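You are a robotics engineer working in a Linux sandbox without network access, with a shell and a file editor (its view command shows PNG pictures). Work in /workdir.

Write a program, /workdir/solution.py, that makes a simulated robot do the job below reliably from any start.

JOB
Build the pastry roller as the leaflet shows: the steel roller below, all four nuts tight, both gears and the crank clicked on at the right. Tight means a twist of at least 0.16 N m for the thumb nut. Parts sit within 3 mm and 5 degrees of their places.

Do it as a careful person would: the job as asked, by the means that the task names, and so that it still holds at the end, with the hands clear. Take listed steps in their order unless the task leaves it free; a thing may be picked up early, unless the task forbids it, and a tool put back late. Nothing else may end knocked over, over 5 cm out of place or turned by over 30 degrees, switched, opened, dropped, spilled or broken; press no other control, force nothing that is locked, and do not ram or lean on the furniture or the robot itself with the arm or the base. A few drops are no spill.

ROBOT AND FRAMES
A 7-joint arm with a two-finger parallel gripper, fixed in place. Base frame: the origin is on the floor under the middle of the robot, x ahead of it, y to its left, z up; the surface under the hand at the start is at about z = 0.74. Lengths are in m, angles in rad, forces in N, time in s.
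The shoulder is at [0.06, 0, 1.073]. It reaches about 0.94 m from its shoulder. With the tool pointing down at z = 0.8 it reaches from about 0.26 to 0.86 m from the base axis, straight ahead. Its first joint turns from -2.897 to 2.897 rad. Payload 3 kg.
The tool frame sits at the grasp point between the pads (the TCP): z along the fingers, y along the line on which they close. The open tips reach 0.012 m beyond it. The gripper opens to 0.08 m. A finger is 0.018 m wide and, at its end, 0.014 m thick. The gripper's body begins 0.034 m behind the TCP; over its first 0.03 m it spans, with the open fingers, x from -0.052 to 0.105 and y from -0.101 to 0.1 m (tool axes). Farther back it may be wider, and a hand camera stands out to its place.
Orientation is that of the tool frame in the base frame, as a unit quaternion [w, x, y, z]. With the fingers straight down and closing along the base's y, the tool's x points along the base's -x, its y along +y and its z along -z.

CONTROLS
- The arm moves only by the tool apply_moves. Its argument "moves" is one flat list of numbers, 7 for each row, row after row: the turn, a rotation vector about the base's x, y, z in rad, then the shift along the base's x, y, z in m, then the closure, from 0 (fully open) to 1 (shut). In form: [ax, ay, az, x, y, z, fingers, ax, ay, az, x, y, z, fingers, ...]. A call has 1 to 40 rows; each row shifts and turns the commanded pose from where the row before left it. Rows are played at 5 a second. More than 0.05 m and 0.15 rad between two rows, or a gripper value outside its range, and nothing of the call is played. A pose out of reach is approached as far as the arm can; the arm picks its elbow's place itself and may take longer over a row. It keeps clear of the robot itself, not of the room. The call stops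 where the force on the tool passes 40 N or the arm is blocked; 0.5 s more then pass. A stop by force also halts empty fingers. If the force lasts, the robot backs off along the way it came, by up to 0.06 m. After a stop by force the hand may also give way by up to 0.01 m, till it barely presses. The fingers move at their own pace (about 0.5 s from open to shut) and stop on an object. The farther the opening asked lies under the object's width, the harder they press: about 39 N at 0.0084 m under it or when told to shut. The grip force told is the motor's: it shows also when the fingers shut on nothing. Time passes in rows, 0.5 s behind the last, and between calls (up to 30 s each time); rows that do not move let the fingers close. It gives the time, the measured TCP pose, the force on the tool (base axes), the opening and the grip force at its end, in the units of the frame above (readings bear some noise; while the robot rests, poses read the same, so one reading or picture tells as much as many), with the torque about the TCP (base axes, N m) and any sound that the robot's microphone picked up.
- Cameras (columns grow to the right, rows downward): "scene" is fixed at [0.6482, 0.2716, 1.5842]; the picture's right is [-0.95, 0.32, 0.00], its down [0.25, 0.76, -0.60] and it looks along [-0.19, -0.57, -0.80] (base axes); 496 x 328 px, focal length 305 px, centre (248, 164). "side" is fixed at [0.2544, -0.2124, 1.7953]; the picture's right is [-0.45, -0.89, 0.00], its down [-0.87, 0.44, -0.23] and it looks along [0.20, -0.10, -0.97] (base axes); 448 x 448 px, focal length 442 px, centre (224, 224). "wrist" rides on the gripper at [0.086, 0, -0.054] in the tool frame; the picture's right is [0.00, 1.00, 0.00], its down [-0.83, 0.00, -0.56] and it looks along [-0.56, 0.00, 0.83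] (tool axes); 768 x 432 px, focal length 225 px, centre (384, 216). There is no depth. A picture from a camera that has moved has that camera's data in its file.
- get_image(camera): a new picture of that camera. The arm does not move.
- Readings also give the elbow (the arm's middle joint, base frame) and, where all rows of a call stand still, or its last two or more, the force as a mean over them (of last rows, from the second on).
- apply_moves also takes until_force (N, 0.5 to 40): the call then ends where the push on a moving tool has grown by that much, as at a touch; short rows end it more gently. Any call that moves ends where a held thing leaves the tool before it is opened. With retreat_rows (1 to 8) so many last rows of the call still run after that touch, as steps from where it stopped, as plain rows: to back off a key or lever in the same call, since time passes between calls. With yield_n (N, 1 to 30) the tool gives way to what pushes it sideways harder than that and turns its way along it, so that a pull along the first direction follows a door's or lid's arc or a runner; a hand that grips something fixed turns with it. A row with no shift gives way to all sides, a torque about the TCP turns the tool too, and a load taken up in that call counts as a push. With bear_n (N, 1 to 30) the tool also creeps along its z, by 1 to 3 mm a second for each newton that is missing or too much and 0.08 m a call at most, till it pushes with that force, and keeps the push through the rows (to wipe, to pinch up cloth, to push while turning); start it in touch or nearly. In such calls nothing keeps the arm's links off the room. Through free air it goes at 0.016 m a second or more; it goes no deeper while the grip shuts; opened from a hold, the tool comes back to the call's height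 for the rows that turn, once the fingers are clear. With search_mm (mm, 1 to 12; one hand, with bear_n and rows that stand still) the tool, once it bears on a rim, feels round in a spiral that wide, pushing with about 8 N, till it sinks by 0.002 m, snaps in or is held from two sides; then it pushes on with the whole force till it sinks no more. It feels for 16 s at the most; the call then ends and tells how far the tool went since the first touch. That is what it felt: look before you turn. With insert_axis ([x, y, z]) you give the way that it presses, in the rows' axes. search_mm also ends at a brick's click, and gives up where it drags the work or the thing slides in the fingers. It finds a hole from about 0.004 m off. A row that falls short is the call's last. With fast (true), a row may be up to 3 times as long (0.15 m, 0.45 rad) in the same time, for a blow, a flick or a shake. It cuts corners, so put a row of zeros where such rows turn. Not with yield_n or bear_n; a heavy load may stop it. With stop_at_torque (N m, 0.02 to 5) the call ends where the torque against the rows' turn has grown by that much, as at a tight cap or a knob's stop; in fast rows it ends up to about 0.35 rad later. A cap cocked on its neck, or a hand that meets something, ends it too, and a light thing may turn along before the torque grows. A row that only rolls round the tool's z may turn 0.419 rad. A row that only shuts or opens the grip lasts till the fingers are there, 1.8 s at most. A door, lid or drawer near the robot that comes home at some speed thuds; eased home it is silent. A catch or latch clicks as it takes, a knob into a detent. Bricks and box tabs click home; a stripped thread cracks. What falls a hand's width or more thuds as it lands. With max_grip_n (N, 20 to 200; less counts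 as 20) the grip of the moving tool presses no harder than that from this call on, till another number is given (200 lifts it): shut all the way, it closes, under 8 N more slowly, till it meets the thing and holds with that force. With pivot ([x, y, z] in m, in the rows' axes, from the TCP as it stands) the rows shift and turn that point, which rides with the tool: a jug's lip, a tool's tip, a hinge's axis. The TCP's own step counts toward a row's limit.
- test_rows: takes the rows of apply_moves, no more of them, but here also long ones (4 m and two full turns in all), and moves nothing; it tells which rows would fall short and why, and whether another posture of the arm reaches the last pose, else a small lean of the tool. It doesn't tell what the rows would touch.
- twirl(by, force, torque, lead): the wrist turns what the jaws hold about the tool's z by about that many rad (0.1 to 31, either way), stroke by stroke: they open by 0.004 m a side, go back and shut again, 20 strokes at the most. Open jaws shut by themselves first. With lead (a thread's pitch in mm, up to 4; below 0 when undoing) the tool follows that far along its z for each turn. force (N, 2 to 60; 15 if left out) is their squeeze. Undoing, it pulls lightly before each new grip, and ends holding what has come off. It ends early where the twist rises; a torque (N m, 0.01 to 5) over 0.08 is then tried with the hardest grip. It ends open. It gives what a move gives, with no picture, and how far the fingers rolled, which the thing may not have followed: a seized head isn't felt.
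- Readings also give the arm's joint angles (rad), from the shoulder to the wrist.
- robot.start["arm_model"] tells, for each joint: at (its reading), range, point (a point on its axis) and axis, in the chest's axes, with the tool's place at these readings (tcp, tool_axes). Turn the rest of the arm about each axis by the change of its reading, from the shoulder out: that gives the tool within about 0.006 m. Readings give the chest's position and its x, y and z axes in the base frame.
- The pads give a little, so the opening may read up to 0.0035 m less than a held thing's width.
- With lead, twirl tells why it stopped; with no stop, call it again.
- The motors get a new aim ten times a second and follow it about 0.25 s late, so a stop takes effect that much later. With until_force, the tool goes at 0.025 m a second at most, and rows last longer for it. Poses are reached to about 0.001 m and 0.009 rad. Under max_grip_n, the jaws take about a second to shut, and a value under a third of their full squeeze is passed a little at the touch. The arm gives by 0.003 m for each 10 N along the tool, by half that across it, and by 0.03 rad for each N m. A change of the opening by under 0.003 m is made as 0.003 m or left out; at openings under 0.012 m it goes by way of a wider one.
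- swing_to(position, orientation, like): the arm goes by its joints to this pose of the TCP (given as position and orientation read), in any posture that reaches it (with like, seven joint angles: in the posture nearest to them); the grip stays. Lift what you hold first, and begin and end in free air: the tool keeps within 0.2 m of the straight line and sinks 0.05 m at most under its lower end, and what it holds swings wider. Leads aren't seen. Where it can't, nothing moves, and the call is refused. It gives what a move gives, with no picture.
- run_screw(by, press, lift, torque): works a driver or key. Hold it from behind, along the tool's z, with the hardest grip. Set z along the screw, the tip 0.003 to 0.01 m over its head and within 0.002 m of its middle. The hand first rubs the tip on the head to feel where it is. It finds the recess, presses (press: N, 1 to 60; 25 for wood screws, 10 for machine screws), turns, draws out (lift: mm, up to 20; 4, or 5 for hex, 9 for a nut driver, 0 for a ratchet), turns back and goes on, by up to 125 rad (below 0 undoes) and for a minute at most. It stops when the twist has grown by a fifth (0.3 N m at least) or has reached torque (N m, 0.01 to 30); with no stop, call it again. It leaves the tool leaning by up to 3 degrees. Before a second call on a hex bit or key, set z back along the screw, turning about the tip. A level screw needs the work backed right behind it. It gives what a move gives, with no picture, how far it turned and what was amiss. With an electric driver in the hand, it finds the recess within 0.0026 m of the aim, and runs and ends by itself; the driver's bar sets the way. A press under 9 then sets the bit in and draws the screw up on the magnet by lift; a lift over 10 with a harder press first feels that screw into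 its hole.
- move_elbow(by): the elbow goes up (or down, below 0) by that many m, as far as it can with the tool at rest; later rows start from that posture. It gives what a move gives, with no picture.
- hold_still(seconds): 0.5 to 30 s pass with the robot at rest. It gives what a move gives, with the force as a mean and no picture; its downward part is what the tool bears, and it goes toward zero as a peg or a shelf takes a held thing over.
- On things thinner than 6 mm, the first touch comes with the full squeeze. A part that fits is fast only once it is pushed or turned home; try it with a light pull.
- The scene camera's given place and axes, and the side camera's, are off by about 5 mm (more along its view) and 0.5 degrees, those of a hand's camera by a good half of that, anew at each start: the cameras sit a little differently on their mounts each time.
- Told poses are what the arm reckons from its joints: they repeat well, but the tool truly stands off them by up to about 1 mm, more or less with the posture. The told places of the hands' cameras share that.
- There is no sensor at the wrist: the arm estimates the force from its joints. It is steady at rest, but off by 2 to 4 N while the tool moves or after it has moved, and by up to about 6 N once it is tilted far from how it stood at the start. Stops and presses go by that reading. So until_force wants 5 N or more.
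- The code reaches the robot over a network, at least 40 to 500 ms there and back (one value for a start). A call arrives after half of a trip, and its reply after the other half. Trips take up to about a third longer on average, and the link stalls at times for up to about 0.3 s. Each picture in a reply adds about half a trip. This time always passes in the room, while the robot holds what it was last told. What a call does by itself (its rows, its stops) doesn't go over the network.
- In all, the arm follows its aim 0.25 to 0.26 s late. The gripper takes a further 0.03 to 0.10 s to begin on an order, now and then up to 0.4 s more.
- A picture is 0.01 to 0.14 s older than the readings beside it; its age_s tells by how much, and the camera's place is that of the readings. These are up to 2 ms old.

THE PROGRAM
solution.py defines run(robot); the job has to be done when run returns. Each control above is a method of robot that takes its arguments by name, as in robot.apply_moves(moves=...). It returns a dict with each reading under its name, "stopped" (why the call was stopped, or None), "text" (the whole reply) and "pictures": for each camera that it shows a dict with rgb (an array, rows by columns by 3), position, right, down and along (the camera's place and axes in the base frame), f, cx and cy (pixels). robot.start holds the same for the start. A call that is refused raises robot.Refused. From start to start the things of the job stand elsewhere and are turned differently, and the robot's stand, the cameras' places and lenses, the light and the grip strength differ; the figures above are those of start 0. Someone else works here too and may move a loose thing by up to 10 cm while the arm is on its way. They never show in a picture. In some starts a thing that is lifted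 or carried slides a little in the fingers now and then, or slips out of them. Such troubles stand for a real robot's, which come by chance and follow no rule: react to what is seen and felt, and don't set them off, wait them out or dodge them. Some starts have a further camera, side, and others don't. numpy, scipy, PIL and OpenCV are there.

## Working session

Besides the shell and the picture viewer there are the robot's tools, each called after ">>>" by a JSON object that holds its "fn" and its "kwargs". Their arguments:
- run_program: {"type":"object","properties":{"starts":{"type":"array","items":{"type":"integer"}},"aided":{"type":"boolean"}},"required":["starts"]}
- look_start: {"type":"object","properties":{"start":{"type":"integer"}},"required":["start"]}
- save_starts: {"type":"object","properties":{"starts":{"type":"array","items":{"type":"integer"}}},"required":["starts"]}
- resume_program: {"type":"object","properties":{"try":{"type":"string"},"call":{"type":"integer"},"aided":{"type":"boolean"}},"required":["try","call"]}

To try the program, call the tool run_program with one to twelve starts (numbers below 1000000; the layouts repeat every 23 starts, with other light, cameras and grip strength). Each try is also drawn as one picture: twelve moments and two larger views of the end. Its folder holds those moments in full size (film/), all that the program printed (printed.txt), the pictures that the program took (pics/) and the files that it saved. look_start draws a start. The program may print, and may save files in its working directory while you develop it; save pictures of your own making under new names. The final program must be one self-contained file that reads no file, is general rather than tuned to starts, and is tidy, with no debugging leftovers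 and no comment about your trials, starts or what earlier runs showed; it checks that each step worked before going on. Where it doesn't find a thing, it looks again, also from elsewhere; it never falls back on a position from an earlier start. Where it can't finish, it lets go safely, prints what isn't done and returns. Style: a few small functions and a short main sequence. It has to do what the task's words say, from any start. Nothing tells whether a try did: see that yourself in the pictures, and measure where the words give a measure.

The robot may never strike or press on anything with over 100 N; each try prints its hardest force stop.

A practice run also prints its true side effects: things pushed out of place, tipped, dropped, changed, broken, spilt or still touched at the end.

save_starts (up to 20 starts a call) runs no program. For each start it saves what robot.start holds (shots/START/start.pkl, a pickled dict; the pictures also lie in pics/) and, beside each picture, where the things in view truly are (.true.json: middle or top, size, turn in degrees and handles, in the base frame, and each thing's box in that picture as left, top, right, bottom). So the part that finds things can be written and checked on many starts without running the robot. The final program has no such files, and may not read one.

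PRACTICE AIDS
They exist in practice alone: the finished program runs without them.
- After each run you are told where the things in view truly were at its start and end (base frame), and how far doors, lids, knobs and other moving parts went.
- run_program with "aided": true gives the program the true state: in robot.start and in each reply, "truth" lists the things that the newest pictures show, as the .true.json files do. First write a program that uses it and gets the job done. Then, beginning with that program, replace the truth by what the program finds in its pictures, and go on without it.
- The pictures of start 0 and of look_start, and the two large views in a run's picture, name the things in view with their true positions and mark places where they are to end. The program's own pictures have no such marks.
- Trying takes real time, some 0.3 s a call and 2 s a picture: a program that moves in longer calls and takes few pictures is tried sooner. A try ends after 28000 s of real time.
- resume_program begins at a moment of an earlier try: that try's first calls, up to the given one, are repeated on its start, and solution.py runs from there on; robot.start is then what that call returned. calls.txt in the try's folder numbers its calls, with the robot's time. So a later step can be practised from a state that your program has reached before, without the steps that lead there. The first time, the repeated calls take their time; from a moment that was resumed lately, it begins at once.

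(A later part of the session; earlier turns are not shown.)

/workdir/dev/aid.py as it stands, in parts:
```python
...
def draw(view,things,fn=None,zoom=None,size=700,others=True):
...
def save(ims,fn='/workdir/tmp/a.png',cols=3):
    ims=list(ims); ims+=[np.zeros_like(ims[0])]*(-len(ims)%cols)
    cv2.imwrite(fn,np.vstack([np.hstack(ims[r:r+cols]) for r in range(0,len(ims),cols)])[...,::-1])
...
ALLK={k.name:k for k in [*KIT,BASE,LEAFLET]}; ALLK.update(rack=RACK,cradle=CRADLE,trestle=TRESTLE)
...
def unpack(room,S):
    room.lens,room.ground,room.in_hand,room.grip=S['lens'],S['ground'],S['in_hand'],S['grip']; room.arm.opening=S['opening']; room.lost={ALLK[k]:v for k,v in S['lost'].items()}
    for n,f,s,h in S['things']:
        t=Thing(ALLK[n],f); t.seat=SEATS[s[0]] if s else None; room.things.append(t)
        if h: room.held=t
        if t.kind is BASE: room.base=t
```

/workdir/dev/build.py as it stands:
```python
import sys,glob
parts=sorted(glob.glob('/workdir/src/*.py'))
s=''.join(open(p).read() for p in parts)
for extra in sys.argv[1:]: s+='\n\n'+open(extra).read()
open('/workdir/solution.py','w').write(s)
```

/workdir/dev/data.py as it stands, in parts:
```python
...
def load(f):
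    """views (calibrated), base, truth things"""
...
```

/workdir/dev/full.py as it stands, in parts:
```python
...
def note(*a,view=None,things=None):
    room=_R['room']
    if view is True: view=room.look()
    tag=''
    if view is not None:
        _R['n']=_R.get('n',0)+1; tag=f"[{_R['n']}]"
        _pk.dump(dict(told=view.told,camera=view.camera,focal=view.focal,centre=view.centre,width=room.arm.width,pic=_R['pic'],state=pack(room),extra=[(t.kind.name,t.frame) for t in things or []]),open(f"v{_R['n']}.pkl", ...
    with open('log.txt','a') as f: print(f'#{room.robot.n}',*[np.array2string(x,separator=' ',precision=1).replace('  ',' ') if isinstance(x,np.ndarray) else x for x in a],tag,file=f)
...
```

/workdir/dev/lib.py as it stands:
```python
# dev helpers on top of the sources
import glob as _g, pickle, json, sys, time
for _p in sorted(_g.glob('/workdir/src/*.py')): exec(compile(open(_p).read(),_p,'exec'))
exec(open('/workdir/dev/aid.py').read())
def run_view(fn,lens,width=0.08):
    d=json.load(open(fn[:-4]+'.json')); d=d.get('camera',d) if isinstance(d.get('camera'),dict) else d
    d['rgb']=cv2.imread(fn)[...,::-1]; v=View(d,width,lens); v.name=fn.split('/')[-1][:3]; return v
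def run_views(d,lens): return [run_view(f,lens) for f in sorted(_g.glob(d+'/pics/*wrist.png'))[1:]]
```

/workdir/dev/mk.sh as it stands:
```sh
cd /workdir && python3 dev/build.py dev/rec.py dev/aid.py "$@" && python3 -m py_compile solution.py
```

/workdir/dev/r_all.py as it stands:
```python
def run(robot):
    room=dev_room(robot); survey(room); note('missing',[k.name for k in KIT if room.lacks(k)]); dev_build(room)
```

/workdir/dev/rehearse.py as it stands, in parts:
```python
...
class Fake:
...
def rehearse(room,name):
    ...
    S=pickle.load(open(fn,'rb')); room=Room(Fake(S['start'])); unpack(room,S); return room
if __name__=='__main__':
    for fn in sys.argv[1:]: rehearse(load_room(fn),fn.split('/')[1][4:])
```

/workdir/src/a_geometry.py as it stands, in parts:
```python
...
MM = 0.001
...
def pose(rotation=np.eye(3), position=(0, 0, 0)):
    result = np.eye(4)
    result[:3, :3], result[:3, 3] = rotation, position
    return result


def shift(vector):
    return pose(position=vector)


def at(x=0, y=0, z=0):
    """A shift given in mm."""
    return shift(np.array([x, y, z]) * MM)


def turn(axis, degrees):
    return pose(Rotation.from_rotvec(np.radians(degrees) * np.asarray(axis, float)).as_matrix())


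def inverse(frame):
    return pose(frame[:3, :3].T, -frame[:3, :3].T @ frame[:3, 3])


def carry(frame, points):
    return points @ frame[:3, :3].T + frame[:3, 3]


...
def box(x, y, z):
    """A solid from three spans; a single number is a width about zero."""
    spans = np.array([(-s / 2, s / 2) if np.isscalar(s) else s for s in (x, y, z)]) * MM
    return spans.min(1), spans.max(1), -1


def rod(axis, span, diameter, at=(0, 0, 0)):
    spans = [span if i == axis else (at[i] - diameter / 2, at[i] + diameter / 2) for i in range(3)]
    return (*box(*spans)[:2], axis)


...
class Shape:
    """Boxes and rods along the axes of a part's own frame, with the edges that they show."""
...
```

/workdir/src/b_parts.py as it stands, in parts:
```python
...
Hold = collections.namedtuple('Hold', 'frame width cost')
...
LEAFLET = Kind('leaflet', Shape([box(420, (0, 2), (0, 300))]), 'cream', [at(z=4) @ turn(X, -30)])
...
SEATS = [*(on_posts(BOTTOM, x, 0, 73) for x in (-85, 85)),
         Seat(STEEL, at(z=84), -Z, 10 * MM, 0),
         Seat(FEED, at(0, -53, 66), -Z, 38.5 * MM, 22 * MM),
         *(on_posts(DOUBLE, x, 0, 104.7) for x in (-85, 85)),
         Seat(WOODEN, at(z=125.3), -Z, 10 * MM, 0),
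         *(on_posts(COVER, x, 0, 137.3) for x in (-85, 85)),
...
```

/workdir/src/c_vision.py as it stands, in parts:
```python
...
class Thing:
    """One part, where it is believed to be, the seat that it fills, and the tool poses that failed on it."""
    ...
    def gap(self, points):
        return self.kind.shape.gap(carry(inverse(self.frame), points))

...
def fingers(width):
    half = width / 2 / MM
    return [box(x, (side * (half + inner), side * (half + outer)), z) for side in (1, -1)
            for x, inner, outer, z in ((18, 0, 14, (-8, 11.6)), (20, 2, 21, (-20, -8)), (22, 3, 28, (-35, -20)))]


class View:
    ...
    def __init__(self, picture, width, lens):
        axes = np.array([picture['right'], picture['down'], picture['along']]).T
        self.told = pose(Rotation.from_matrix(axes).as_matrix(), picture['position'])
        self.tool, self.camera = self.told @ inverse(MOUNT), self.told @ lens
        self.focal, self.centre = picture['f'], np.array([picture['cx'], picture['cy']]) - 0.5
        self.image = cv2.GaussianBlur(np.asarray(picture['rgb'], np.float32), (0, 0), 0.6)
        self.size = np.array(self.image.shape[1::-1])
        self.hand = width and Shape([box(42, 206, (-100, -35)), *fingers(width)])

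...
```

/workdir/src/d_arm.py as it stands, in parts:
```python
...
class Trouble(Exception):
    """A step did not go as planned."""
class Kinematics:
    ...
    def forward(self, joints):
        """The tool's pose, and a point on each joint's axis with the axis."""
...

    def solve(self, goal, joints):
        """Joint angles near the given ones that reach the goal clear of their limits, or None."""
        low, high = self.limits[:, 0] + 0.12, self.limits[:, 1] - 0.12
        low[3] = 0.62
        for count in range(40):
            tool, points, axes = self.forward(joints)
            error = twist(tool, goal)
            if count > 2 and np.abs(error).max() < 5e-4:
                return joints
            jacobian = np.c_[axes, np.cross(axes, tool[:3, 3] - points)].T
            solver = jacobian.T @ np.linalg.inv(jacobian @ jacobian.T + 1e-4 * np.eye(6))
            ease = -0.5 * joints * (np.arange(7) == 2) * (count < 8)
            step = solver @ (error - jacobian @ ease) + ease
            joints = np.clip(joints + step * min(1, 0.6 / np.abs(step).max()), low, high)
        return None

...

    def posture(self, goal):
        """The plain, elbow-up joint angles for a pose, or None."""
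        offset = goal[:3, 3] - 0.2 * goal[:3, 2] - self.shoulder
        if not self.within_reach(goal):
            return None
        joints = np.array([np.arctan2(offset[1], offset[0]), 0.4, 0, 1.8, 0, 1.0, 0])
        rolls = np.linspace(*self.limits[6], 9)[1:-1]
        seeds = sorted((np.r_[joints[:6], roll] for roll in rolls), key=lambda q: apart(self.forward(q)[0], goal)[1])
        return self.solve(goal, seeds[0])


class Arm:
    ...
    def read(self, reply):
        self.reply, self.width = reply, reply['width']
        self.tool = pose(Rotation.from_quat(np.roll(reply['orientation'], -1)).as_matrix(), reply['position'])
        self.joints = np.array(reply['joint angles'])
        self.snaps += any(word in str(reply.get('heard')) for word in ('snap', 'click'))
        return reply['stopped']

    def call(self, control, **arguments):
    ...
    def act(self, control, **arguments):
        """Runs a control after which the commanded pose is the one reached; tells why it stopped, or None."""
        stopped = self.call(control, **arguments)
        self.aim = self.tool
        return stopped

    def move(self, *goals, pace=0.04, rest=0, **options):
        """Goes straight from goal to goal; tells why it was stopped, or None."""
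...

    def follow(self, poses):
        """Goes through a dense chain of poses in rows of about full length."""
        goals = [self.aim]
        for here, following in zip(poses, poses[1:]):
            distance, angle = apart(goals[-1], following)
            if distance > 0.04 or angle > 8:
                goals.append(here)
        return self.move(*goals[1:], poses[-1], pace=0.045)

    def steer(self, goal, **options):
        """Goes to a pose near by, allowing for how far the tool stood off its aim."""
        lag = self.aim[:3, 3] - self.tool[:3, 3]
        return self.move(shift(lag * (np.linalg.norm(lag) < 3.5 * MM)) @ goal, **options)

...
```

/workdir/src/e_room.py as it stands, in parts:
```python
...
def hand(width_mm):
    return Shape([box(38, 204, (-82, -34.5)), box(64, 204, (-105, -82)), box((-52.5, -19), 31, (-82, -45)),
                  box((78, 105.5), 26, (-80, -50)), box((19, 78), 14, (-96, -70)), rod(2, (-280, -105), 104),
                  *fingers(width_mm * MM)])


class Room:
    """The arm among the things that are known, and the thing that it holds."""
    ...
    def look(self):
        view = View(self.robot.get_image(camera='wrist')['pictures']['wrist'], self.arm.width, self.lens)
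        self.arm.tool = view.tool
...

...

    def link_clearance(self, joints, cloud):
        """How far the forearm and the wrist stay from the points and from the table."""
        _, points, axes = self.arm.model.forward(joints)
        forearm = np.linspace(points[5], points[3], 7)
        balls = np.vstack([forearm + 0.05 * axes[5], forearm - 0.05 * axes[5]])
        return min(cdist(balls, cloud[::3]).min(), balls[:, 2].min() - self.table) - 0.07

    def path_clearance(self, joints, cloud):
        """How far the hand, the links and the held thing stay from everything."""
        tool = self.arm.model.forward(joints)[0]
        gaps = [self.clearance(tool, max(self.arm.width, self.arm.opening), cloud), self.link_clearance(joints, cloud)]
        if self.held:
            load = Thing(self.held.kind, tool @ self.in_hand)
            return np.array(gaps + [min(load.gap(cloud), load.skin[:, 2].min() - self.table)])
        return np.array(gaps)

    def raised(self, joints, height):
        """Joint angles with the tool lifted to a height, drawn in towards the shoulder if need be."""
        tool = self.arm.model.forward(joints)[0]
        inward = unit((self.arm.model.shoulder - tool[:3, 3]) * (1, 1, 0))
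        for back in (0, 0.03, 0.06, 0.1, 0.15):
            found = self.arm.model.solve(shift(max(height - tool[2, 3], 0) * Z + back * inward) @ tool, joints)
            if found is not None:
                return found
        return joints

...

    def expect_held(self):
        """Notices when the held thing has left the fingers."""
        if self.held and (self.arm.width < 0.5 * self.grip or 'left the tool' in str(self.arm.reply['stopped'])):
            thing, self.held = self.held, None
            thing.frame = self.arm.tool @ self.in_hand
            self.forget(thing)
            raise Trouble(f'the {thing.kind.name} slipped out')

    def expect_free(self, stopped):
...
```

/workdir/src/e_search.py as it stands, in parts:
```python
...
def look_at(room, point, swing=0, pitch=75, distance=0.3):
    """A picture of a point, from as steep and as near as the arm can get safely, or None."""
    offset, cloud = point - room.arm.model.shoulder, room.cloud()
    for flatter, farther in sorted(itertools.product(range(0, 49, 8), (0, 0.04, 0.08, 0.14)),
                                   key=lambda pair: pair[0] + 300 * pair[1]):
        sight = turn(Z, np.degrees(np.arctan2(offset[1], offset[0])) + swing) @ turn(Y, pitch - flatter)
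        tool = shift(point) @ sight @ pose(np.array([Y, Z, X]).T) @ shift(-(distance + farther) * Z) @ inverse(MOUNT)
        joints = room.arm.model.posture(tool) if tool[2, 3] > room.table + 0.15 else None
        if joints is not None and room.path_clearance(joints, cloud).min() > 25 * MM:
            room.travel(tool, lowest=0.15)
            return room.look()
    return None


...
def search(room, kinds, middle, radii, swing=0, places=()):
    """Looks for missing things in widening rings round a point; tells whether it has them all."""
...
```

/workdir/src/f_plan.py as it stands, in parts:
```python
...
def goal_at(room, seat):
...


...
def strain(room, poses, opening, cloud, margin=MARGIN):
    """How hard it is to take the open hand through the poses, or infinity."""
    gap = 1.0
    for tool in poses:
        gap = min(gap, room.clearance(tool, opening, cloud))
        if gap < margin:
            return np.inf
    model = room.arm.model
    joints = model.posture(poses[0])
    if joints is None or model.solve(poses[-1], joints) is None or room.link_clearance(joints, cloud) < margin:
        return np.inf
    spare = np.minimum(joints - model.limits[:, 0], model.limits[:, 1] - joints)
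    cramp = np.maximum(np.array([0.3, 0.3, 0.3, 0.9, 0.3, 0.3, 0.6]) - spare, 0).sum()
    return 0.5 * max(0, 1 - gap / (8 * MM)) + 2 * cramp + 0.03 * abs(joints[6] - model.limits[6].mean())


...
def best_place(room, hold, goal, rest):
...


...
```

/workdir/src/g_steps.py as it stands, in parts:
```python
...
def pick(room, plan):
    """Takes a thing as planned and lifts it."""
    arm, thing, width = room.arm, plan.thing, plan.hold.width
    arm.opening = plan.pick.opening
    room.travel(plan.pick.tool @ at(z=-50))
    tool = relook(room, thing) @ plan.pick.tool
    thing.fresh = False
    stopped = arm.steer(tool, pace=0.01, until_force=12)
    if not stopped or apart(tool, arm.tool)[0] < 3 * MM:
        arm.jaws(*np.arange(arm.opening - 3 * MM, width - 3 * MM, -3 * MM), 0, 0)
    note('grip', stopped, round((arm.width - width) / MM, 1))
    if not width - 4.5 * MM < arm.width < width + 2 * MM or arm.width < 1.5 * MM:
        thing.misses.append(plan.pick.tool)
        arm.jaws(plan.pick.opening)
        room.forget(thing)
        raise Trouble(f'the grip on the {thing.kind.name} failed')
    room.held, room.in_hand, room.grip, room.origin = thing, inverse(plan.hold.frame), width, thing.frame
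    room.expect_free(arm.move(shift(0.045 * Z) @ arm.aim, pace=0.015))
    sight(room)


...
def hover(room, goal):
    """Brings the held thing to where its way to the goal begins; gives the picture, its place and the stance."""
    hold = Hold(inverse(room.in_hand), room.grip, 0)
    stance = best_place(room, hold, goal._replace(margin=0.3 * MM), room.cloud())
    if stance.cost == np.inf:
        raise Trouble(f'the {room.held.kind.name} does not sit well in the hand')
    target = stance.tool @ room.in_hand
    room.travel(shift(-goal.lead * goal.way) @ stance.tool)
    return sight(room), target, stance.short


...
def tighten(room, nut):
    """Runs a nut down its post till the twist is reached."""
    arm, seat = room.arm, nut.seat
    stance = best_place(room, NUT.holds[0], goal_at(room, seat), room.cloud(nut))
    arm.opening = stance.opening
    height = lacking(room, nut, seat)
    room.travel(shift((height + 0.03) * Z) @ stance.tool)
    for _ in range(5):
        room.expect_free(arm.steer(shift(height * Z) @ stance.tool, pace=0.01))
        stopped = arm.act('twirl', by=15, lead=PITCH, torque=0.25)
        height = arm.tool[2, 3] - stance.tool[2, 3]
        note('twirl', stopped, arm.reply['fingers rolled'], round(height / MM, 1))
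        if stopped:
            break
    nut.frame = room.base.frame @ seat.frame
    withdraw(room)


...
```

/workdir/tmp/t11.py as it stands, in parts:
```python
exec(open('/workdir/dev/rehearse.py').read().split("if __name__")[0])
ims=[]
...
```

```bash
cd /workdir; cut -c1-150 runs/024_start46/log.txt | awk 'NR<26 || NR>112'; echo; cut -c1-150 runs/024_start32/log.txt | grep -v "sight\|base\|relook\|grip"
```

```text
#23 missing [] 
#23 SEAT 0 bottom bearing cpu 0 wall 0 
#23 plan bottom bearing True 1.4 [127. 127.  0.  0.  0.  6.] 
#25 relook 0.99 [-0.1 -0. -0.2 -0.6 -0.  0.2] 
#27 grip None 0.0 
#29 sight 0.91 [-0.  0.1 0. -0.2 -0.1 0.9] [1]
#31 sight 0.99 [-0. -0.1 -0.1 0.2 0.1 -0.1] [2]
#31 base 0.81 [-0. -0.1 -0.1 0.2 -0.2 -0.2] 
#33 sight 0.97 [-0.  0.1 0.1 0. -0.  0. ] [3]
#35 sight 0.97 [ 0. -0. -0. -0. 0. -0.] [4]
#37 sight 0.7 [ 0.1 0.7 -0.2 0.2 0.1 0.5] [5]
#37 went 52.0 51.6 [-0.2, 0.9, -0.9] 0 
#40 inspect 0.89 [ 0.1 -0.7 -0.5 0.4 0.3 -0.1] [6]
#40 TRUE [-0.1 0.8 -0.8] 
#40 SEAT 1 bottom bearing cpu 6 wall 30 
#40 plan bottom bearing True 6.3 [127. 127.  0.  0.  0.  6.] 
#42 relook 0.98 [-0. -0.  0.1 0.4 0.6 0.2] 
#44 grip None -0.2 
#46 sight 0.97 [ 0.1 6.7 0.1 0.2 -0. -4.6] [7]
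#48 sight 0.94 [ 0.1 -0.1 -0. -0. -0.  0.1] [8]
#48 base 0.8 [ 0.  0.  0.1 -0.4 0.  0. ] 
#50 sight 0.92 [ 0.1 -0.  0.1 -0.1 -0.  0.1] [9]
#52 sight 0.95 [ 0. 0. -0. 0. 0. -0.] [10]
#54 sight 0.74 [-0.7 -0.2 -0.  0.1 -0. -0.3] [11]
#54 went 47.9 48.6 [2.2, -2.9, -1.3] 0 
#172 relook 0.92 [ 0.1 0.  0. -0.4 -1.4 0.2] 
#174 grip None -0.3 
#176 sight 0.93 [-0.  0.1 0.1 -0.4 -0.  0.4] [51]
#178 sight 0.92 [-0.  0.1 -0.1 0.3 0. -0.2] [52]
#178 base 0.82 [ 0.  0.  0.2 -0.5 -0.1 -0.3] 
#180 sight 0.91 [-0. -0.1 -0. -0.2 0.  0.2] [53]
#182 sight 0.91 [ 0.1 -0.  0.  0.  0. -0. ] [54]
#184 sight 0.79 [-0.1 -0.  0.  0.1 -0. -0.1] [55]
#184 went 16.5 16.4 [0.1, 0.2, -0.7] 0 
#187 inspect 0.85 [ 0.1 -0.1 0.4 0.5 0.2 -0. ] [56]
#187 TRUE [ 0.6 1. -0.8] 
#187 SEAT 9 cross bar cpu 37 wall 180 
#187 plan cross bar True 1.2 [180.  0.  0.  0.  0.  5.] 
#189 relook 0.9 [-0. -0.1 0. -0.7 -1.1 0.4] 
#191 grip None -0.6 
#193 sight 0.94 [-0.2 -0.6 0.  0.5 -0. -0. ] [57]
#195 sight 0.87 [ 0.1 -0.1 0.  0.3 -0.  0.1] [58]
#195 base 0.87 [ 0. -0.  0.  0.4 0.8 0.4] 
#197 sight 0.92 [ 0. -0. 0. 0. -0. -0.] [59]
#199 sight 0.78 [ 0.1 -0.1 -0.  0.8 -0. -0.1] [60]
#201 sight 0.78 [-0. -0.1 0. -0.2 -0.  0.3] [61]
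#201 went 1.0 0.0 [0.5, 3.2, 7.1] 0 
#204 inspect 0.88 [-0.1 0.2 0.  0.6 -0.2 0.6] [62]
#204 TRUE [ 1.1 0.8 -1.4] 
#204 SEAT 10 cross bar cpu 38 wall 196 
#204 plan cross bar True 1.5 [ 0. 180.  0.  0.  0.  5.] 
#206 relook 0.87 [ 0. -0.1 0.1 -1.3 -1.  0.5] 
#208 grip None -0.6 
#210 sight 0.82 [ 0. -0.5 -0.1 0.2 0. -0. ] [63]
#212 sight 0.94 [-0.2 -0. -0. -0.5 0.  0.2] [64]
#212 base 0.86 [ 0.  0. -0.1 0. -0.9 -0.1] 
#214 sight 0.96 [-0.1 -0.1 0.  0. -0. -0.1] [65]
#216 sight 0.89 [ 0.2 0.3 0. -0.7 0.  0.2] [66]
#218 sight 0.79 [-0.1 -0. -0.1 -0.2 -0. -0.3] [67]
#218 went 0.2 0.0 [0.4, 0.3, 7.6] 0 
#221 inspect 0.93 [-0.2 -0.  0.1 1.7 0.2 0.6] [68]
#221 TRUE [-0.5 0.9 -1.5] 
#221 SEAT 11 thumb nut cpu 40 wall 214 
#221 plan thumb nut True 0.3 [ 0. 180.  0.  0.  0.  6.] 
#223 relook 0.81 [ 0. -0.  0.  2. -0.3 -0. ] 
#225 grip None 6.6 
#227 TROUBLE the grip on the thumb nut failed [69]
#228 plan thumb nut True 0.4 [ 0. 180.  0.  0.  0.  6.] 
#230 relook 0.8 [ 0. -0. -0.  1.1 -0.6 -0. ] 
#232 grip None -1.0 
#234 sight 0.74 [-0.  2.3 0.  1. -0. -0.5] [70]
#235 TROUBLE there is no free way [71]
#235 GAVE UP there is no free way 

#35 missing [] 
#35 SEAT 0 bottom bearing cpu 0 wall 0 
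#35 plan bottom bearing True 2.4 [ 119. -119.  16.  0.  0.  6.] 
#49 went 67.3 66.8 [-0.4, -1.2, 0.6] 0 
#52 inspect 0.92 [-0.3 0. -0.8 0. -0.6 0. ] [6]
#52 TRUE [ 0.4 1.1 -0.6] 
#52 SEAT 1 bottom bearing cpu 8 wall 29 
#52 plan bottom bearing True 2.3 [ 119. -119.  16.  0.  0.  6.] 
#66 went 66.3 66.8 [0.9, -1.3, -1.0] 0 
#69 inspect 0.91 [-0.2 -0.9 0.1 -0.3 -0.2 0.2] [12]
#69 TRUE [ 1.2 1.5 -0.4] 
#69 SEAT 2 steel roller cpu 12 wall 49 
#69 plan steel roller True 2.3 [ -0. -165.  -0.  0.  0.  0.] 
#76 TROUBLE there is no free way [14]
#81 plan steel roller True 2.3 [ -0. -165.  -0.  0.  0.  0.] 
#95 went 1.9 0.0 [0.3, -1.1, -2.4] 0 
#98 inspect 0.84 [-0.  1.4 0.1 0.3 -0.3 0.9] [21]
#98 TRUE [20.5 1.5 -0.2] 
#98 SEAT 3 feed table cpu 22 wall 83 
#98 plan feed table True 3.7 [127. 127.  0. 56. 18. 53.] 
#112 went 0.9 0.0 [1.8, -2.0, 8.0] 0 
#115 inspect 0.84 [ 1.2 -0.1 0. -0.9 -1.7 0.6] [27]
#115 TRUE [ 0.2 1.1 -0.2] 
#115 SEAT 4 double bearing cpu 28 wall 103 
#115 plan double bearing True 1.3 [ 127. -127.  0.  0.  0.  16.] 
#129 went 9.5 9.3 [3.3, -1.0, 2.8] 0 
#132 inspect 0.97 [ 0.3 -0.3 -0.2 0.1 0.8 1.2] [33]
#132 TRUE [1.5 0.5 0.1] 
#132 SEAT 5 double bearing cpu 32 wall 127 
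#132 plan double bearing True 1.2 [ 0. -0. 90.  0.  0. -16.] 
#146 went 10.7 9.3 [2.6, 0.5, 1.0] 0 
#149 inspect 0.9 [ 0.3 0.3 0. -0.9 -0.2 -0.9] [39]
#149 TRUE [ 1.2 1.4 -0.4] 
#149 SEAT 6 wooden roller cpu 34 wall 145 
#149 plan wooden roller True 2.4 [178.  0. 23.  0.  0.  0.] 
#163 went 1.4 0.0 [-1.1, -0.2, 7.3] 0 
#166 inspect 0.72 [ 0. -0.4 -0.  0.  0.1 0.8] [45]
#166 TRUE [ 8.7 0.1 -0.6] 
#166 SEAT 7 bearing cover cpu 37 wall 161 
#166 plan bearing cover True 1.3 [127. 127.  0.  0.  0.  7.] 
#174 TROUBLE the bearing cover slipped out [47]
#174 plan bearing cover True 2.4 [127. 127.  0.  0.  0.  7.] 
#188 went 15.9 16.4 [1.0, -0.3, 0.9] 0 
#191 inspect 0.89 [ 0.2 -0.3 0.2 0.1 -0.8 0.3] [53]
#191 TRUE [ 1. -0.2 -0.7] 
#191 SEAT 8 bearing cover cpu 44 wall 191 
#229 plan bearing cover False 3.9 [-62. -80. 80.  8. 33.  0.] 
#236 TROUBLE there is no free way [55]
#236 GAVE UP there is no free way 
```

View /workdir/runs/024_start32/film.png

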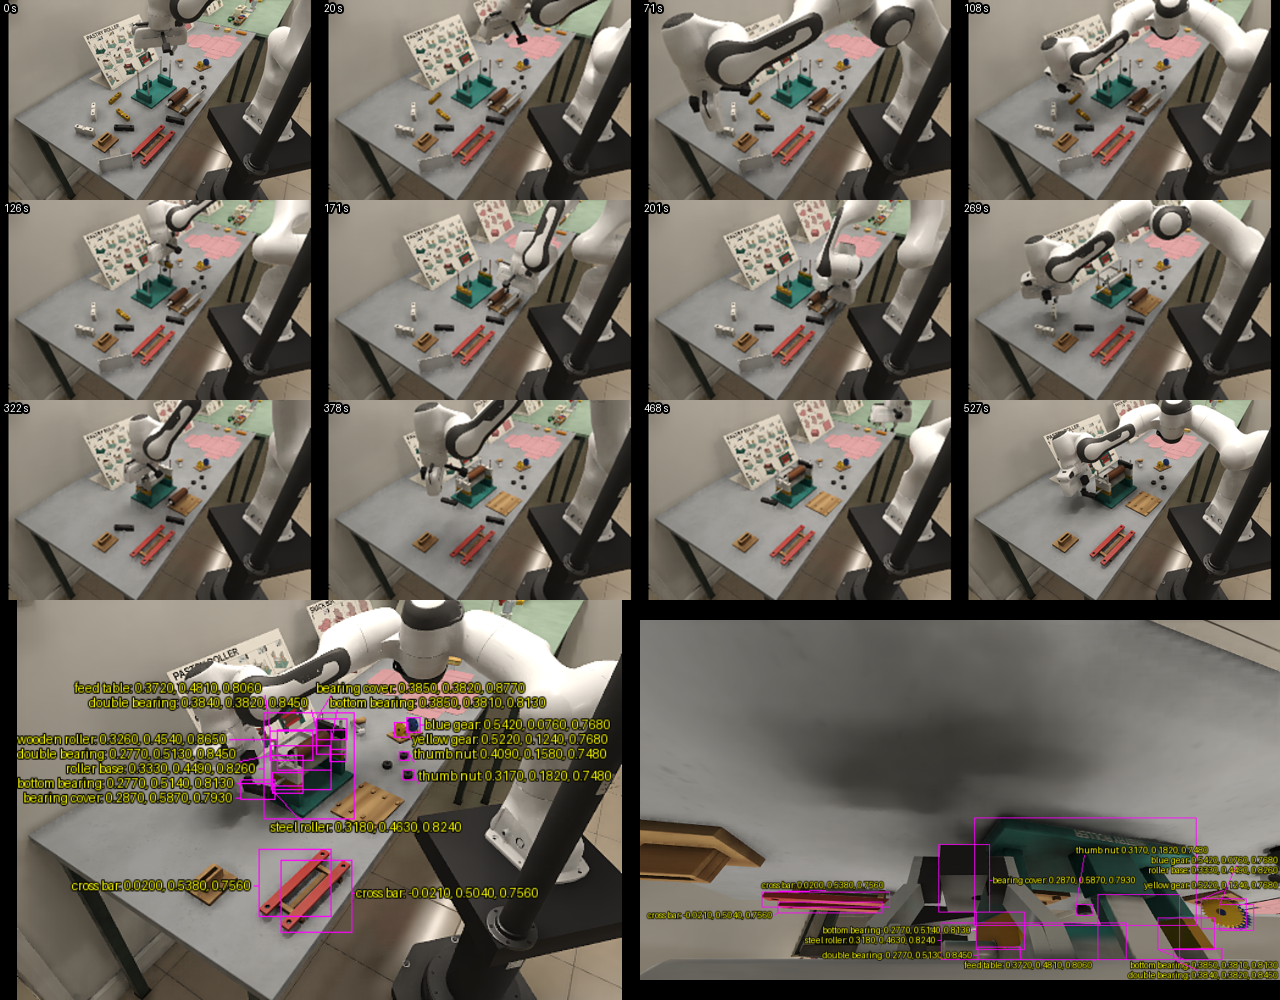

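```bash
cd /workdir; sed -n '224,227p;232,234p' runs/024_start46/calls.log | cut -c1-330; cat > dev/look.py <<'E'
exec(open('/workdir/dev/rehearse.py').read().replace("__name__=='__main__'","False"))
def note(*a,**k): print(*a)
def load_v(d,n):
    D=pickle.load(open(f'{d}/v{n}.pkl','rb')); S=D['state']; room=Room(Fake(S['start'])); unpack(room,S)
    fs=sorted(_g.glob(d+'/pics/*wrist.png')); 
    if len(fs)>1 and fs[0].split('/')[-1].startswith('000'): fs=fs[1:]
    v=None
    for f in fs[max(0,D['pic']-3):D['pic']+2]:
        j=json.load(open(f[:-4]+'.json')); j=j.get('camera',j) if isinstance(j.get('camera'),dict) else j
        if np.allclose(j['position'],D['told'][:3,3],atol=1e-7): v=run_view(f,S['lens'],D['width']); v.file=f
    room.arm.tool=room.arm.aim=v.tool; room.arm.width=D['width']; room.arm.joints=D.get('joints',room.arm.model.posture(v.tool))
    return room,v,[Thing(ALLK[k],f) for k,f in D['extra']]
if __name__=='__main__':
    ims=[]
    for a in sys.argv[1:]:
        d,n=a.split(':'); room,v,ex=load_v(_g.glob('/workdir/runs/'+d)[0],n)
        th=ex or ([room.held] if room.held else [])
        ims.append(draw(v,th+[t for t in room.things if t not in th and t.kind is not LEAFLET and not (ex and t.seat and t.kind is ex[0].kind and np.linalg.norm(t.heart-ex[0].heart)<0.05)],zoom=[0] if th else None,size=480))
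    save(ims,cols=min(3,len(ims)))
E
sed -i "s/pic=_R\['pic'\],/pic=_R['pic'],joints=room.arm.joints,/" dev/full.py
cat > tmp/u1.py <<'E'
exec(open('/workdir/dev/look.py').read().replace("__name__=='__main__'","False"))
for d,n,si in (('runs/024_start46',70,11),('runs/024_start32',13,2)):
    room,v,_=load_v(d,n); seat=SEATS[si]; goal=goal_at(room,seat)
    hold=Hold(inverse(room.in_hand),room.grip,0); st=best_place(room,hold,goal._replace(margin=0.0003),room.cloud())
    G=shift(-goal.lead*goal.way)@st.tool
    start,end,cloud=room.arm.joints,room.arm.model.posture(G),room.cloud()
    print(start,end,room.path_clearance(start,cloud)*1000,room.path_clearance(end,cloud)*1000)
    for h in (0.1,0.22,0.34):
        stops=[start,room.raised(start,.74+h),room.raised(end,.74+h),end]
        for a,b in zip(stops,stops[1:]):
            c=np.array([room.path_clearance(j,cloud) for j in np.linspace(a,b,12)]); print(h,c.min(0)*1000,c.argmin(0))
E
OMP_NUM_THREADS=1 python3 tmp/u1.py
```

```text
#224 apply_moves {'moves': '5 rows', 'until_force': 12} | t: 413.7 | position: [0.3766, -0.5325, 0.7554] | orientation: [0.003, -0.01, 1.0, -0.001] | force: [0.8, -0.2, 0.7] | torque: [-0.23, 0.0, -0.03] | width: 0.0376 | finger_force: 0.1 | joint angles: [-0.578, 0.799, -0.456, 1.878, 0.6, 0.599, -1.438] | the forearm leant on 
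#225 apply_moves {'moves': '7 rows'} | t: 414.7 | position: [0.377, -0.5326, 0.7546] | orientation: [0.002, -0.009, 1.0, 0.003] | force: [-0.2, 1.2, 0.2] | mean force: [0.49, -0.49, -0.14] | torque: [-0.27, -0.13, -0.04] | width: 0.0346 | finger_force: 0.1 | joint angles: [-0.579, 0.805, -0.456, 1.869, 0.597, 0.611, -1.436] | th
#226 apply_moves {'moves': '2 rows'} | t: 416.1 | position: [0.377, -0.5326, 0.7545] | orientation: [0.002, -0.009, 1.0, 0.003] | force: [-0.1, 1.1, 0.2] | mean force: [-0.14, 1.17, 0.17] | torque: [-0.26, -0.13, -0.06] | width: 0.0376 | finger_force: 0.1 | joint angles: [-0.579, 0.803, -0.456, 1.869, 0.597, 0.611, -1.436]
#227 get_image {'camera': 'wrist'} | taken
#232 apply_moves {'moves': '7 rows'} | t: 429.8 | position: [0.37, -0.4568, 0.7546] | orientation: [0.0, 0.111, 0.994, -0.001] | force: [-0.9, 0.4, -0.2] | mean force: [-0.87, 0.44, -0.23] | torque: [-0.3, -0.17, 0.07] | width: 0.027 | finger_force: 39.1 | joint angles: [-0.445, 0.681, -0.471, 2.129, 0.668, 0.478, -1.211]
#233 apply_moves {'moves': '4 rows'} | t: 431.4 | position: [0.3696, -0.4569, 0.7992] | orientation: [0.0, 0.111, 0.994, -0.001] | force: [0.4, 0.8, -1.0] | torque: [-0.24, -0.22, -0.06] | width: 0.027 | finger_force: 38.7 | joint angles: [-0.386, 0.576, -0.55, 2.169, 0.585, 0.541, -1.154]
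#234 get_image {'camera': 'wrist'} | taken
[-0.97  0.48 -0.    2.2   0.    0.46 -0.75] [-0.55  0.28 -0.02  2.01 -0.04  0.87 -1.33] [ 6.14 76.93 38.45] [ 32.81 199.16  28.5 ]
0.1 [ 2.2  76.93 38.45] [11  0  0]
0.1 [ -9.36 105.45  -5.99] [3 0 3]
0.1 [ 32.81 199.16  28.5 ] [6 7 6]
0.22 [ 2.54 76.93 35.97] [1 0 7]
0.22 [ 35.22 199.38  31.82] [ 3  9 11]
0.22 [ 32.81 199.16  28.5 ] [11 11 11]
0.34 [ 3.25 76.93 33.58] [1 0 4]
0.34 [ 40.   314.32  40.  ] [0 9 0]
0.34 [ 32.81 199.16  28.5 ] [11 11 11]
[ 1.26  0.06 -0.    2.86  1.26  0.23  0.92] [ 1.12  0.31 -0.05  2.24 -0.33  0.71 -0.91] [ 30.16 182.79  40.  ] [ 18.29 102.8   19.05]
0.1 [ 30.16 182.79  40.  ] [0 0 0]
0.1 [ 2.61 95.68 -4.83] [9 9 7]
0.1 [ 18.28 102.8   19.05] [ 6 11  0]
0.22 [ 30.16 182.79  40.  ] [0 0 0]
0.22 [ 18.97 139.69 -10.92] [6 6 8]
0.22 [ 18.29 102.8   16.16] [11 11  6]
0.34 [ 30.16 182.79  40.  ] [0 0 0]
0.34 [ 40.   305.47  40.  ] [ 0 11  0]
0.34 [ 18.29 102.8    9.58] [11 11  8]
```

```bash
cd /workdir; sed -n '222p;224,226p' runs/024_start46/calls.log | sed 's/.*joint angles/joint angles/' | cut -c1-400; cat runs/024*/calls.log | tr '|' '\n' | sed 's/^ *//; s/[-0-9.]\+/N/g' | grep -v "^#\|^t:\|^position\|^orientation\|^force\|^torque\|^width\|^finger_force\|^joint ang\|^mean force\|^taken" | sort | uniq -c
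```

```text
joint angles: [-0.524, 0.702, -0.522, 1.916, 0.553, 0.667, -1.408]
joint angles: [-0.578, 0.799, -0.456, 1.878, 0.6, 0.599, -1.438] | the forearm leant on something, up to 6 N
joint angles: [-0.579, 0.805, -0.456, 1.869, 0.597, 0.611, -1.436] | the forearm leant on something, up to 16 N | stopped in row 2: the arm was blocked (forearm on something outside); the commanded pose is now the measured one
joint angles: [-0.579, 0.803, -0.456, 1.869, 0.597, 0.611, -1.436]
      1 heard: thud 
      1 stopped in row N: the arm was blocked (forearm on something outside); the commanded pose is now the measured one
      3 stopped in row N: the force on the tool changed by as much as was asked; the commanded pose now lies on the row's line, as far along as the tool got
      1 stopped in row N: the held thing left the tool; the commanded pose is now the measured one
      1 the forearm leant on something, up to N N
      1 the forearm leant on something, up to N N 
```

```bash
cd /workdir; cat > tmp/u2.py <<'E'
import re,numpy as np,sys
np.set_printoptions(precision=2,suppress=True,linewidth=170)
for d in sys.argv[1:]:
    print(d)
    last=None
    for l in open(d+'/calls.log'):
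        m=re.search(r"^#(\d+) (\w+) \{'moves': '(\d+) rows.*position: \[(.*?)\].*joint angles: \[(.*?)\]",l)
        if m:
            p=np.array(eval(m[4])); q=np.array(eval(m[5]))
            if last is None or abs(q[2]-last)>0.13: print(m[1],m[3],'az %.2f r %.2f z %.2f'%(np.arctan2(p[1],p[0]-0.06),np.hypot(p[0]-0.06,p[1]),p[2]),q)
            last=q[2]
E
python3 tmp/u2.py runs/024_start46 runs/024_start32; python3 - <<'E'
import pickle,numpy as np
np.set_printoptions(precision=3,suppress=True,linewidth=170)
s=pickle.load(open('/workdir/shots/0/start.pkl','rb')); m=s['arm_model']
for k in ('at','range','axis'): print(k,np.array(m[k]).round(2).tolist())
E
```

```text
runs/024_start46
1 1 az -0.45 r 0.43 z 1.10 [-0.08 -0.4  -0.33  2.39 -0.14  1.14 -0.33]
12 14 az -0.58 r 0.49 z 1.09 [-0.51 -0.32 -0.01  2.44 -0.34  0.77  0.95]
14 8 az -0.87 r 0.49 z 1.09 [-0.3  -0.39 -0.6   2.46  0.02  0.73 -0.72]
16 15 az -0.28 r 0.70 z 0.98 [-0.04  0.73 -0.36  1.25  0.24  1.41 -0.12]
20 16 az -1.29 r 0.46 z 0.98 [-0.42  0.05 -0.88  2.23  0.04  1.22 -0.03]
22 8 az -1.16 r 0.70 z 0.98 [-0.72  0.8  -0.67  1.25  0.44  1.44 -0.22]
24 25 az -0.40 r 0.60 z 0.81 [-0.13  0.58 -0.27  2.02  0.27  0.58 -1.05]
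30 13 az -0.59 r 0.62 z 0.96 [-0.05  0.41 -0.58  1.89  0.28  0.93  0.02]
41 25 az -0.42 r 0.82 z 0.81 [-0.31  1.11 -0.15  1.09  0.05  0.64 -1.64]
47 23 az -0.86 r 0.61 z 0.97 [-0.33  0.43 -0.59  1.83  0.26  1.09 -0.24]
58 20 az -0.63 r 0.40 z 0.82 [-0.13  0.15 -0.45  2.73  0.23  0.28 -1.59]
60 6 az -0.64 r 0.40 z 0.77 [-0.27  0.35 -0.25  2.66  0.51  0.16 -1.81]
62 4 az -0.63 r 0.40 z 0.82 [-0.11  0.18 -0.46  2.71  0.28  0.28 -1.64]
83 9 az -0.63 r 0.40 z 0.77 [-0.29  0.34 -0.23  2.67  0.49  0.16 -1.8 ]
85 4 az -0.63 r 0.40 z 0.82 [-0.13  0.16 -0.44  2.72  0.25  0.28 -1.62]
86 17 az -0.30 r 0.78 z 0.88 [-0.13  1.   -0.28  1.03  0.26  1.14 -0.59]
109 11 az -0.59 r 0.64 z 0.98 [-0.05  0.44 -0.61  1.8   0.29  1.    0.  ]
126 13 az -0.87 r 0.58 z 0.98 [-0.21  0.26 -0.69  2.05  0.21  0.9  -0.23]
139 5 az -0.63 r 0.40 z 0.77 [-0.22  0.35 -0.29  2.65  0.62  0.18 -1.9 ]
141 4 az -0.64 r 0.40 z 0.81 [-0.05  0.19 -0.51  2.71  0.36  0.28 -1.7 ]
160 9 az -0.59 r 0.62 z 0.96 [ 0.08  0.46 -0.74  1.88  0.38  0.96 -0.05]
171 28 az 0.03 r 0.61 z 0.81 [ 0.09  0.59 -0.06  1.97  0.06  0.59 -2.13]
177 30 az -0.86 r 0.61 z 0.96 [-0.21  0.42 -0.71  1.92  0.34  0.93 -0.3 ]
188 26 az -0.19 r 0.53 z 0.81 [ 0.12  0.43 -0.28  2.29  0.26  0.45 -1.16]
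194 14 az -0.73 r 0.64 z 0.95 [-0.29  0.47 -0.5   1.8   0.28  0.95 -1.69]
205 21 az -0.12 r 0.49 z 0.81 [ 0.15  0.34 -0.24  2.43  0.22  0.38 -1.07]
211 15 az -0.72 r 0.59 z 0.95 [-0.21  0.29 -0.53  2.06  0.21  0.84 -1.66]
runs/024_start32
1 2 az 1.25 r 0.47 z 1.10 [ 1.22 -0.25  0.02  2.27  0.01  1.12  1.24]
12 15 az 1.20 r 0.41 z 1.09 [ 0.92 -0.63  0.35  2.68 -0.05  0.79  0.76]
14 8 az 0.84 r 0.41 z 1.09 [ 1.18 -0.64 -0.39  2.67  0.01  0.79 -0.74]
16 13 az 1.20 r 0.75 z 0.97 [ 1.33  0.81 -0.21  1.13  0.16  1.27 -0.07]
22 18 az 0.35 r 0.39 z 0.98 [ 1.03 -0.2  -0.67  2.45 -0.12  1.19  0.11]
24 9 az 0.53 r 0.66 z 0.98 [ 0.9   0.71 -0.53  1.31  0.3   1.54 -0.17]
26 27 az 1.69 r 0.75 z 0.98 [ 1.78  0.83 -0.15  1.04  0.11  1.34 -0.05]
30 9 az 2.25 r 0.38 z 1.00 [ 0.49  0.78  1.88  2.4  -0.62  1.46  0.56]
34 12 az 0.08 r 0.63 z 1.00 [-0.66  0.8   1.06  1.44 -0.58  1.62  0.36]
42 16 az 0.87 r 0.50 z 0.96 [-0.45  0.72  1.44  2.11 -0.64  1.3   0.66]
53 27 az 1.35 r 0.65 z 0.81 [ 0.56  1.09  0.95  1.58 -0.73  1.13  1.13]
59 8 az 1.17 r 0.56 z 0.96 [ 0.04  0.74  1.28  1.92 -0.57  1.29  0.88]
70 28 az 1.11 r 0.32 z 0.82 [-0.45  0.24  1.44  2.99  0.27  0.04  1.6 ]
72 6 az 1.15 r 0.33 z 0.77 [ 0.19  0.41  0.83  2.92  0.31 -0.16  1.55]
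74 4 az 1.15 r 0.33 z 0.81 [-0.31  0.25  1.34  2.98  0.3   0.02  1.62]
77 13 az 1.15 r 0.33 z 0.81 [0.32 0.13 0.92 2.87 1.11 0.12 1.02]
88 40 az 1.02 r 0.52 z 0.86 [ 0.58  0.36  0.5   2.21 -0.6   0.8  -0.73]
116 12 az 1.35 r 0.77 z 0.83 [ 1.15  1.06  0.33  1.07 -0.33  1.05 -1.64]
122 24 az 0.87 r 0.50 z 0.98 [ 0.92 -0.02 -0.05  2.35  0.    0.82  0.19]
133 24 az 1.50 r 0.79 z 0.83 [ 1.44  1.13  0.11  0.9  -0.11  1.11  0.49]
167 24 az 1.49 r 0.63 z 0.81 [ 1.27  0.63  0.22  1.9  -0.21  0.64  0.32]
177 5 az 1.45 r 0.41 z 0.76 [ 1.26  0.37  0.12  2.65 -0.31  0.13  0.63]
179 4 az 1.45 r 0.40 z 0.81 [ 1.16  0.21  0.24  2.69 -0.21  0.24  0.55]
181 12 az 0.86 r 0.50 z 0.96 [ 0.79  0.02  0.07  2.36 -0.    0.77  0.17]
192 16 az 1.50 r 0.62 z 0.95 [1.19 0.47 0.28 1.73 0.13 1.18 0.78]
198 9 az 1.22 r 0.59 z 0.96 [ 1.02  0.44  0.23  1.72 -0.09  1.33  0.07]
202 7 az 0.82 r 0.59 z 0.96 [ 0.79  0.43  0.03  1.71 -0.01  1.34  0.01]
204 11 az 1.19 r 0.75 z 0.97 [ 1.08  0.8   0.18  1.15 -0.13  1.27  0.06]
208 9 az 1.70 r 0.39 z 0.98 [ 1.29 -0.17  0.41  2.45  0.07  1.19 -0.06]
210 15 az 0.34 r 0.39 z 0.98 [ 0.62 -0.16 -0.27  2.45 -0.04  1.19  0.04]
214 28 az 1.69 r 0.75 z 0.98 [ 1.56  0.83  0.23  1.05 -0.17  1.34  0.08]
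218 9 az 2.26 r 0.38 z 1.00 [ 0.54  0.87  1.86  2.39 -0.68  1.51  0.63]
222 12 az 0.08 r 0.63 z 1.00 [-0.71  0.87  1.16  1.44 -0.67  1.66  0.4 ]
226 9 az 1.20 r 0.59 z 0.98 [ 0.16  0.93  1.37  1.74 -0.82  1.52  0.53]
at [-1.46, -0.32, -0.03, 2.35, -0.01, 1.11, -1.48]
range [[-2.86, 2.86], [-1.73, 1.73], [-2.86, 2.86], [0.1, 3.04], [-2.86, 2.86], [-0.58, 3.12], [-3.65, 2.08]]
axis [[0.0, 0.0, 1.0], [0.99, 0.11, 0.0], [-0.03, 0.32, 0.95], [1.0, 0.08, 0.01], [0.08, -0.89, -0.44], [1.0, 0.09, 0.0], [0.0, -0.0, -1.0]]
```

```bash
cd /workdir; cat > dev/ed.py <<'E'
def sub(fn,a,b,cnt=1):
    fn='/workdir/'+fn; s=open(fn).read(); assert a in s,(fn,a); open(fn,'w').write(s.replace(a,b) if cnt==0 else s.replace(a,b,cnt))
def between(fn,a,b,new):
    fn='/workdir/'+fn; s=open(fn).read(); i=s.index(a); j=s.index(b,i) if b else len(s); open(fn,'w').write(s[:i]+new+s[j:])
E
python3 - <<'E'
exec(open('/workdir/dev/ed.py').read())
p='src/d_arm.py'
sub(p,'''    def solve(self, goal, joints):
        """Joint angles near the given ones that reach the goal clear of their limits, or None."""
''','''    def solve(self, goal, joints, elbow=None):
        """Joint angles near the given ones that reach the goal clear of their limits, or None."""
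''')
sub(p,"            if count > 2 and np.abs(error).max() < 5e-4:","            if (count > 2 or elbow is None) and np.abs(error).max() < 5e-4:")
sub(p,"ease = -0.5 * joints * (np.arange(7) == 2) * (count < 8)","ease = (0.5 * (elbow - joints[2]) if count < 8 and elbow is not None else 0) * np.eye(7)[2]")
sub(p,'''    def posture(self, goal):
        """The plain, elbow-up joint angles for a pose, or None."""''','''    def posture(self, goal, elbow=0):
        """The joint angles for a pose with the elbow up, and swung aside by an angle, or None."""''')
sub(p,"np.array([np.arctan2(offset[1], offset[0]), 0.4, 0, 1.8, 0, 1.0, 0])","np.array([np.arctan2(offset[1], offset[0]) - 0.8 * elbow, 0.4, elbow, 1.8, 0, 1.0, 0])")
sub(p,"return self.solve(goal, seeds[0])","return self.solve(goal, seeds[0], elbow)")
between(p,"    def follow(self","    def steer(",'''    def swing(self, joints):
        """Goes straight from the present joint angles to others; tells why it was stopped, or None."""
        goal = self.model.forward(joints)[0]
        return self.act('swing_to', position=goal[:3, 3].tolist(), like=joints.tolist(),
                        orientation=np.roll(Rotation.from_matrix(goal[:3, :3]).as_quat(), 1).tolist())

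''')
p='src/e_room.py'
sub(p,'''                  *fingers(width_mm * MM)])
''','''                  box(60, 180, (-160, -105)), *fingers(width_mm * MM)])


FOREARM = Shape([rod(1, (-56, 130), 104), box(84, (15, 128), (-200, 0)), rod(2, (-400, -160), 120)])
SLANTS = [Z] + [Z + slant * turn(Z, heading)[:3, 0] for slant in (0.3, 0.9) for heading in range(0, 360, 45)]
''')
between(p,"    def link_clearance(","    def path_clearance(",'''    def link_clearance(self, joints, cloud):
        """How far the forearm stays from the points and from the table."""
        _, points, axes = self.arm.model.forward(joints)
        frame = pose(np.array([np.cross(axes[5], axes[4]), axes[5], axes[4]]).T, points[5])
        return min(FOREARM.gap(carry(inverse(frame), cloud)), carry(frame, FOREARM.corners)[:, 2].min() - self.table)

    def posture(self, first, last, cloud):
        """Joint angles for one pose from which the arm gets on to another with its forearm clear, or None."""
        for elbow in (0, 0.5, -0.5):
            joints = self.arm.model.posture(first, elbow)
            onward = None if joints is None else self.arm.model.solve(last, joints)
            if onward is None:
                return None
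            if min(self.link_clearance(joints, cloud), self.link_clearance(onward, cloud)) > 8 * MM:
                return joints
        return None

''')
between(p,"    def raised(","    def expect_held(",'''    def climb(self, joints, height, cloud):
        """The joint angles at the top of a straight and clear way up to a height, or None."""
        tool, least = self.arm.model.forward(joints)[0], np.minimum(self.path_clearance(joints, cloud) - MM, 2 * MM)
        for slant in SLANTS:
            top = joints
            for rise in np.arange(0, height - tool[2, 3], 0.012) + 0.012:
                top = self.arm.model.solve(shift(rise * slant) @ tool, top)
                if top is None or (self.path_clearance(top, cloud) < least).any():
                    break
            else:
                return top
        return None

    def route(self, end, lowest, cloud):
        """The lowest way to a posture that keeps clear: the joint angles at both ends of its level part."""
        for spare in (20 * MM, 8 * MM):
            for height in self.table + np.arange(lowest, 0.47, 0.036):
                tops = [self.climb(joints, height, cloud) for joints in (self.arm.joints, end)]
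                if any(top is None for top in tops):
                    break
                path = np.linspace(*tops, int(np.abs(tops[1] - tops[0]).max() / 0.03) + 2)
                if all(self.path_clearance(joints, cloud).min() > spare for joints in path):
                    return tops
        raise Trouble('there is no free way')

    def travel(self, goal, onward=None, lowest=0.1):
        """Goes to a pose through free air, in a posture that suits the pose that comes after it."""
        arm, cloud = self.arm, self.cloud()
        end = self.posture(goal, goal if onward is None else onward, cloud)
        if end is None:
            raise Trouble('a pose is out of reach')
        up, over = self.route(end, lowest, cloud)
        if up is not arm.joints or abs(arm.opening - arm.width) > 2 * MM and not self.held:
            self.expect_free(arm.move(arm.model.forward(up)[0]))
        self.expect_free(arm.swing(over))
        self.expect_free(arm.move(goal))

''')
p='src/f_plan.py'
between(p,"    model = room.arm.model\n    joints = model.posture(poses[0])","    spare = ",'''    model, joints = room.arm.model, room.posture(poses[-1], poses[0], cloud)
    if joints is None:
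        return np.inf
''')
p='src/e_search.py'
sub(p,"joints = room.arm.model.posture(tool) if","joints = room.posture(tool, tool, cloud) if")
p='src/g_steps.py'
sub(p,"room.travel(plan.pick.tool @ at(z=-50))","room.travel(plan.pick.tool @ at(z=-50), plan.pick.tool)")
sub(p,"room.travel(shift(-goal.lead * goal.way) @ stance.tool)","room.travel(*(shift(-back * goal.way) @ stance.tool for back in (goal.lead, stance.short)))")
sub(p,"room.travel(shift((height + 0.03) * Z) @ stance.tool)","room.travel(shift((height + 0.03) * Z) @ stance.tool, stance.tool)")
E
cat > tmp/u1.py <<'E'
exec(open('/workdir/dev/look.py').read().replace("__name__=='__main__'","False"))
room,v,_=load_v('runs/024_start46',69)
for q in ([-0.524, 0.702, -0.522, 1.916, 0.553, 0.667, -1.408],[-0.578, 0.799, -0.456, 1.878, 0.6, 0.599, -1.438]):
    q=np.array(q); print(room.link_clearance(q,room.cloud()), room.arm.model.forward(q)[0][:3,3].round(4).tolist())
T=room.arm.model.forward(q)[0]
for e in (0,.5,-.5): j=room.arm.model.posture(T,e); print(j,room.link_clearance(j,room.cloud()))
for d,n,si in (('runs/024_start46',70,11),('runs/024_start32',13,2)):
    room,v,_=load_v(d,n); seat=SEATS[si]; goal=goal_at(room,seat)
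    hold=Hold(inverse(room.in_hand),room.grip,0); st=best_place(room,hold,goal._replace(margin=0.0003),room.cloud())
    G=shift(-goal.lead*goal.way)@st.tool; t=time.time()
    r=room.route(room.posture(G,st.tool,room.cloud()),0.1,room.cloud()); print([room.arm.model.forward(j)[0][:3,3] for j in r],time.time()-t)
# FK accuracy
import re
err=[]
for l in open('runs/024_start46/calls.log'):
    m=re.search(r"position: \[(.*?)\].*joint angles: \[(.*?)\]",l)
    if m: err.append(room.arm.model.forward(np.array(eval(m[2])))[0][:3,3]-eval(m[1]))
room,v,_=load_v('runs/024_start46',69); err=[]
for l in open('runs/024_start46/calls.log'):
    m=re.search(r"position: \[(.*?)\].*joint angles: \[(.*?)\]",l)
    if m: err.append(room.arm.model.forward(np.array(eval(m[2])))[0][:3,3]-eval(m[1]))
print(np.mean(err,0)*1000,np.std(err,0)*1000,np.abs(err).max(0)*1000)
E
OMP_NUM_THREADS=1 python3 tmp/u1.py
```

```text
0.04 [0.377, -0.5316, 0.8034]
-0.0020227073449150396 [0.376, -0.5331, 0.7559]
[-1.06  0.72  0.02  1.91 -0.02  0.51 -1.04] 0.01280858100424942
[-1.37  0.76  0.33  1.89 -0.43  0.55 -0.78] 0.03322363737475638
[-0.75  0.75 -0.28  1.9   0.38  0.54 -1.31] 0.0006337651538855307
[array([ 0.37, -0.46,  0.96]), array([ 0.56, -0.33,  0.96])] 0.3078920841217041
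[array([0.32, 0.3 , 0.96]), array([0.33, 0.45, 0.96])] 0.9329507350921631
[ 0.    0.08 -0.01] [0.42 0.46 0.38] [1.47 1.15 1.01]
```

```bash
cd /workdir; python3 - <<'E'
exec(open('/workdir/dev/ed.py').read())
sub('src/e_room.py','''        if up is not arm.joints or abs(arm.opening - arm.width) > 2 * MM and not self.held:
            self.expect_free(arm.move(arm.model.forward(up)[0]))
''','''        self.expect_free(arm.move(arm.model.forward(up)[0]))
''')
sub('src/d_arm.py',"        return reply['stopped']\n","        return reply['stopped'] or ('the arm touched something' if 'leant on' in reply['text'] else None)\n")
E
sh dev/mk.sh dev/full.py dev/r_all.py
```

```text
(no output)
```

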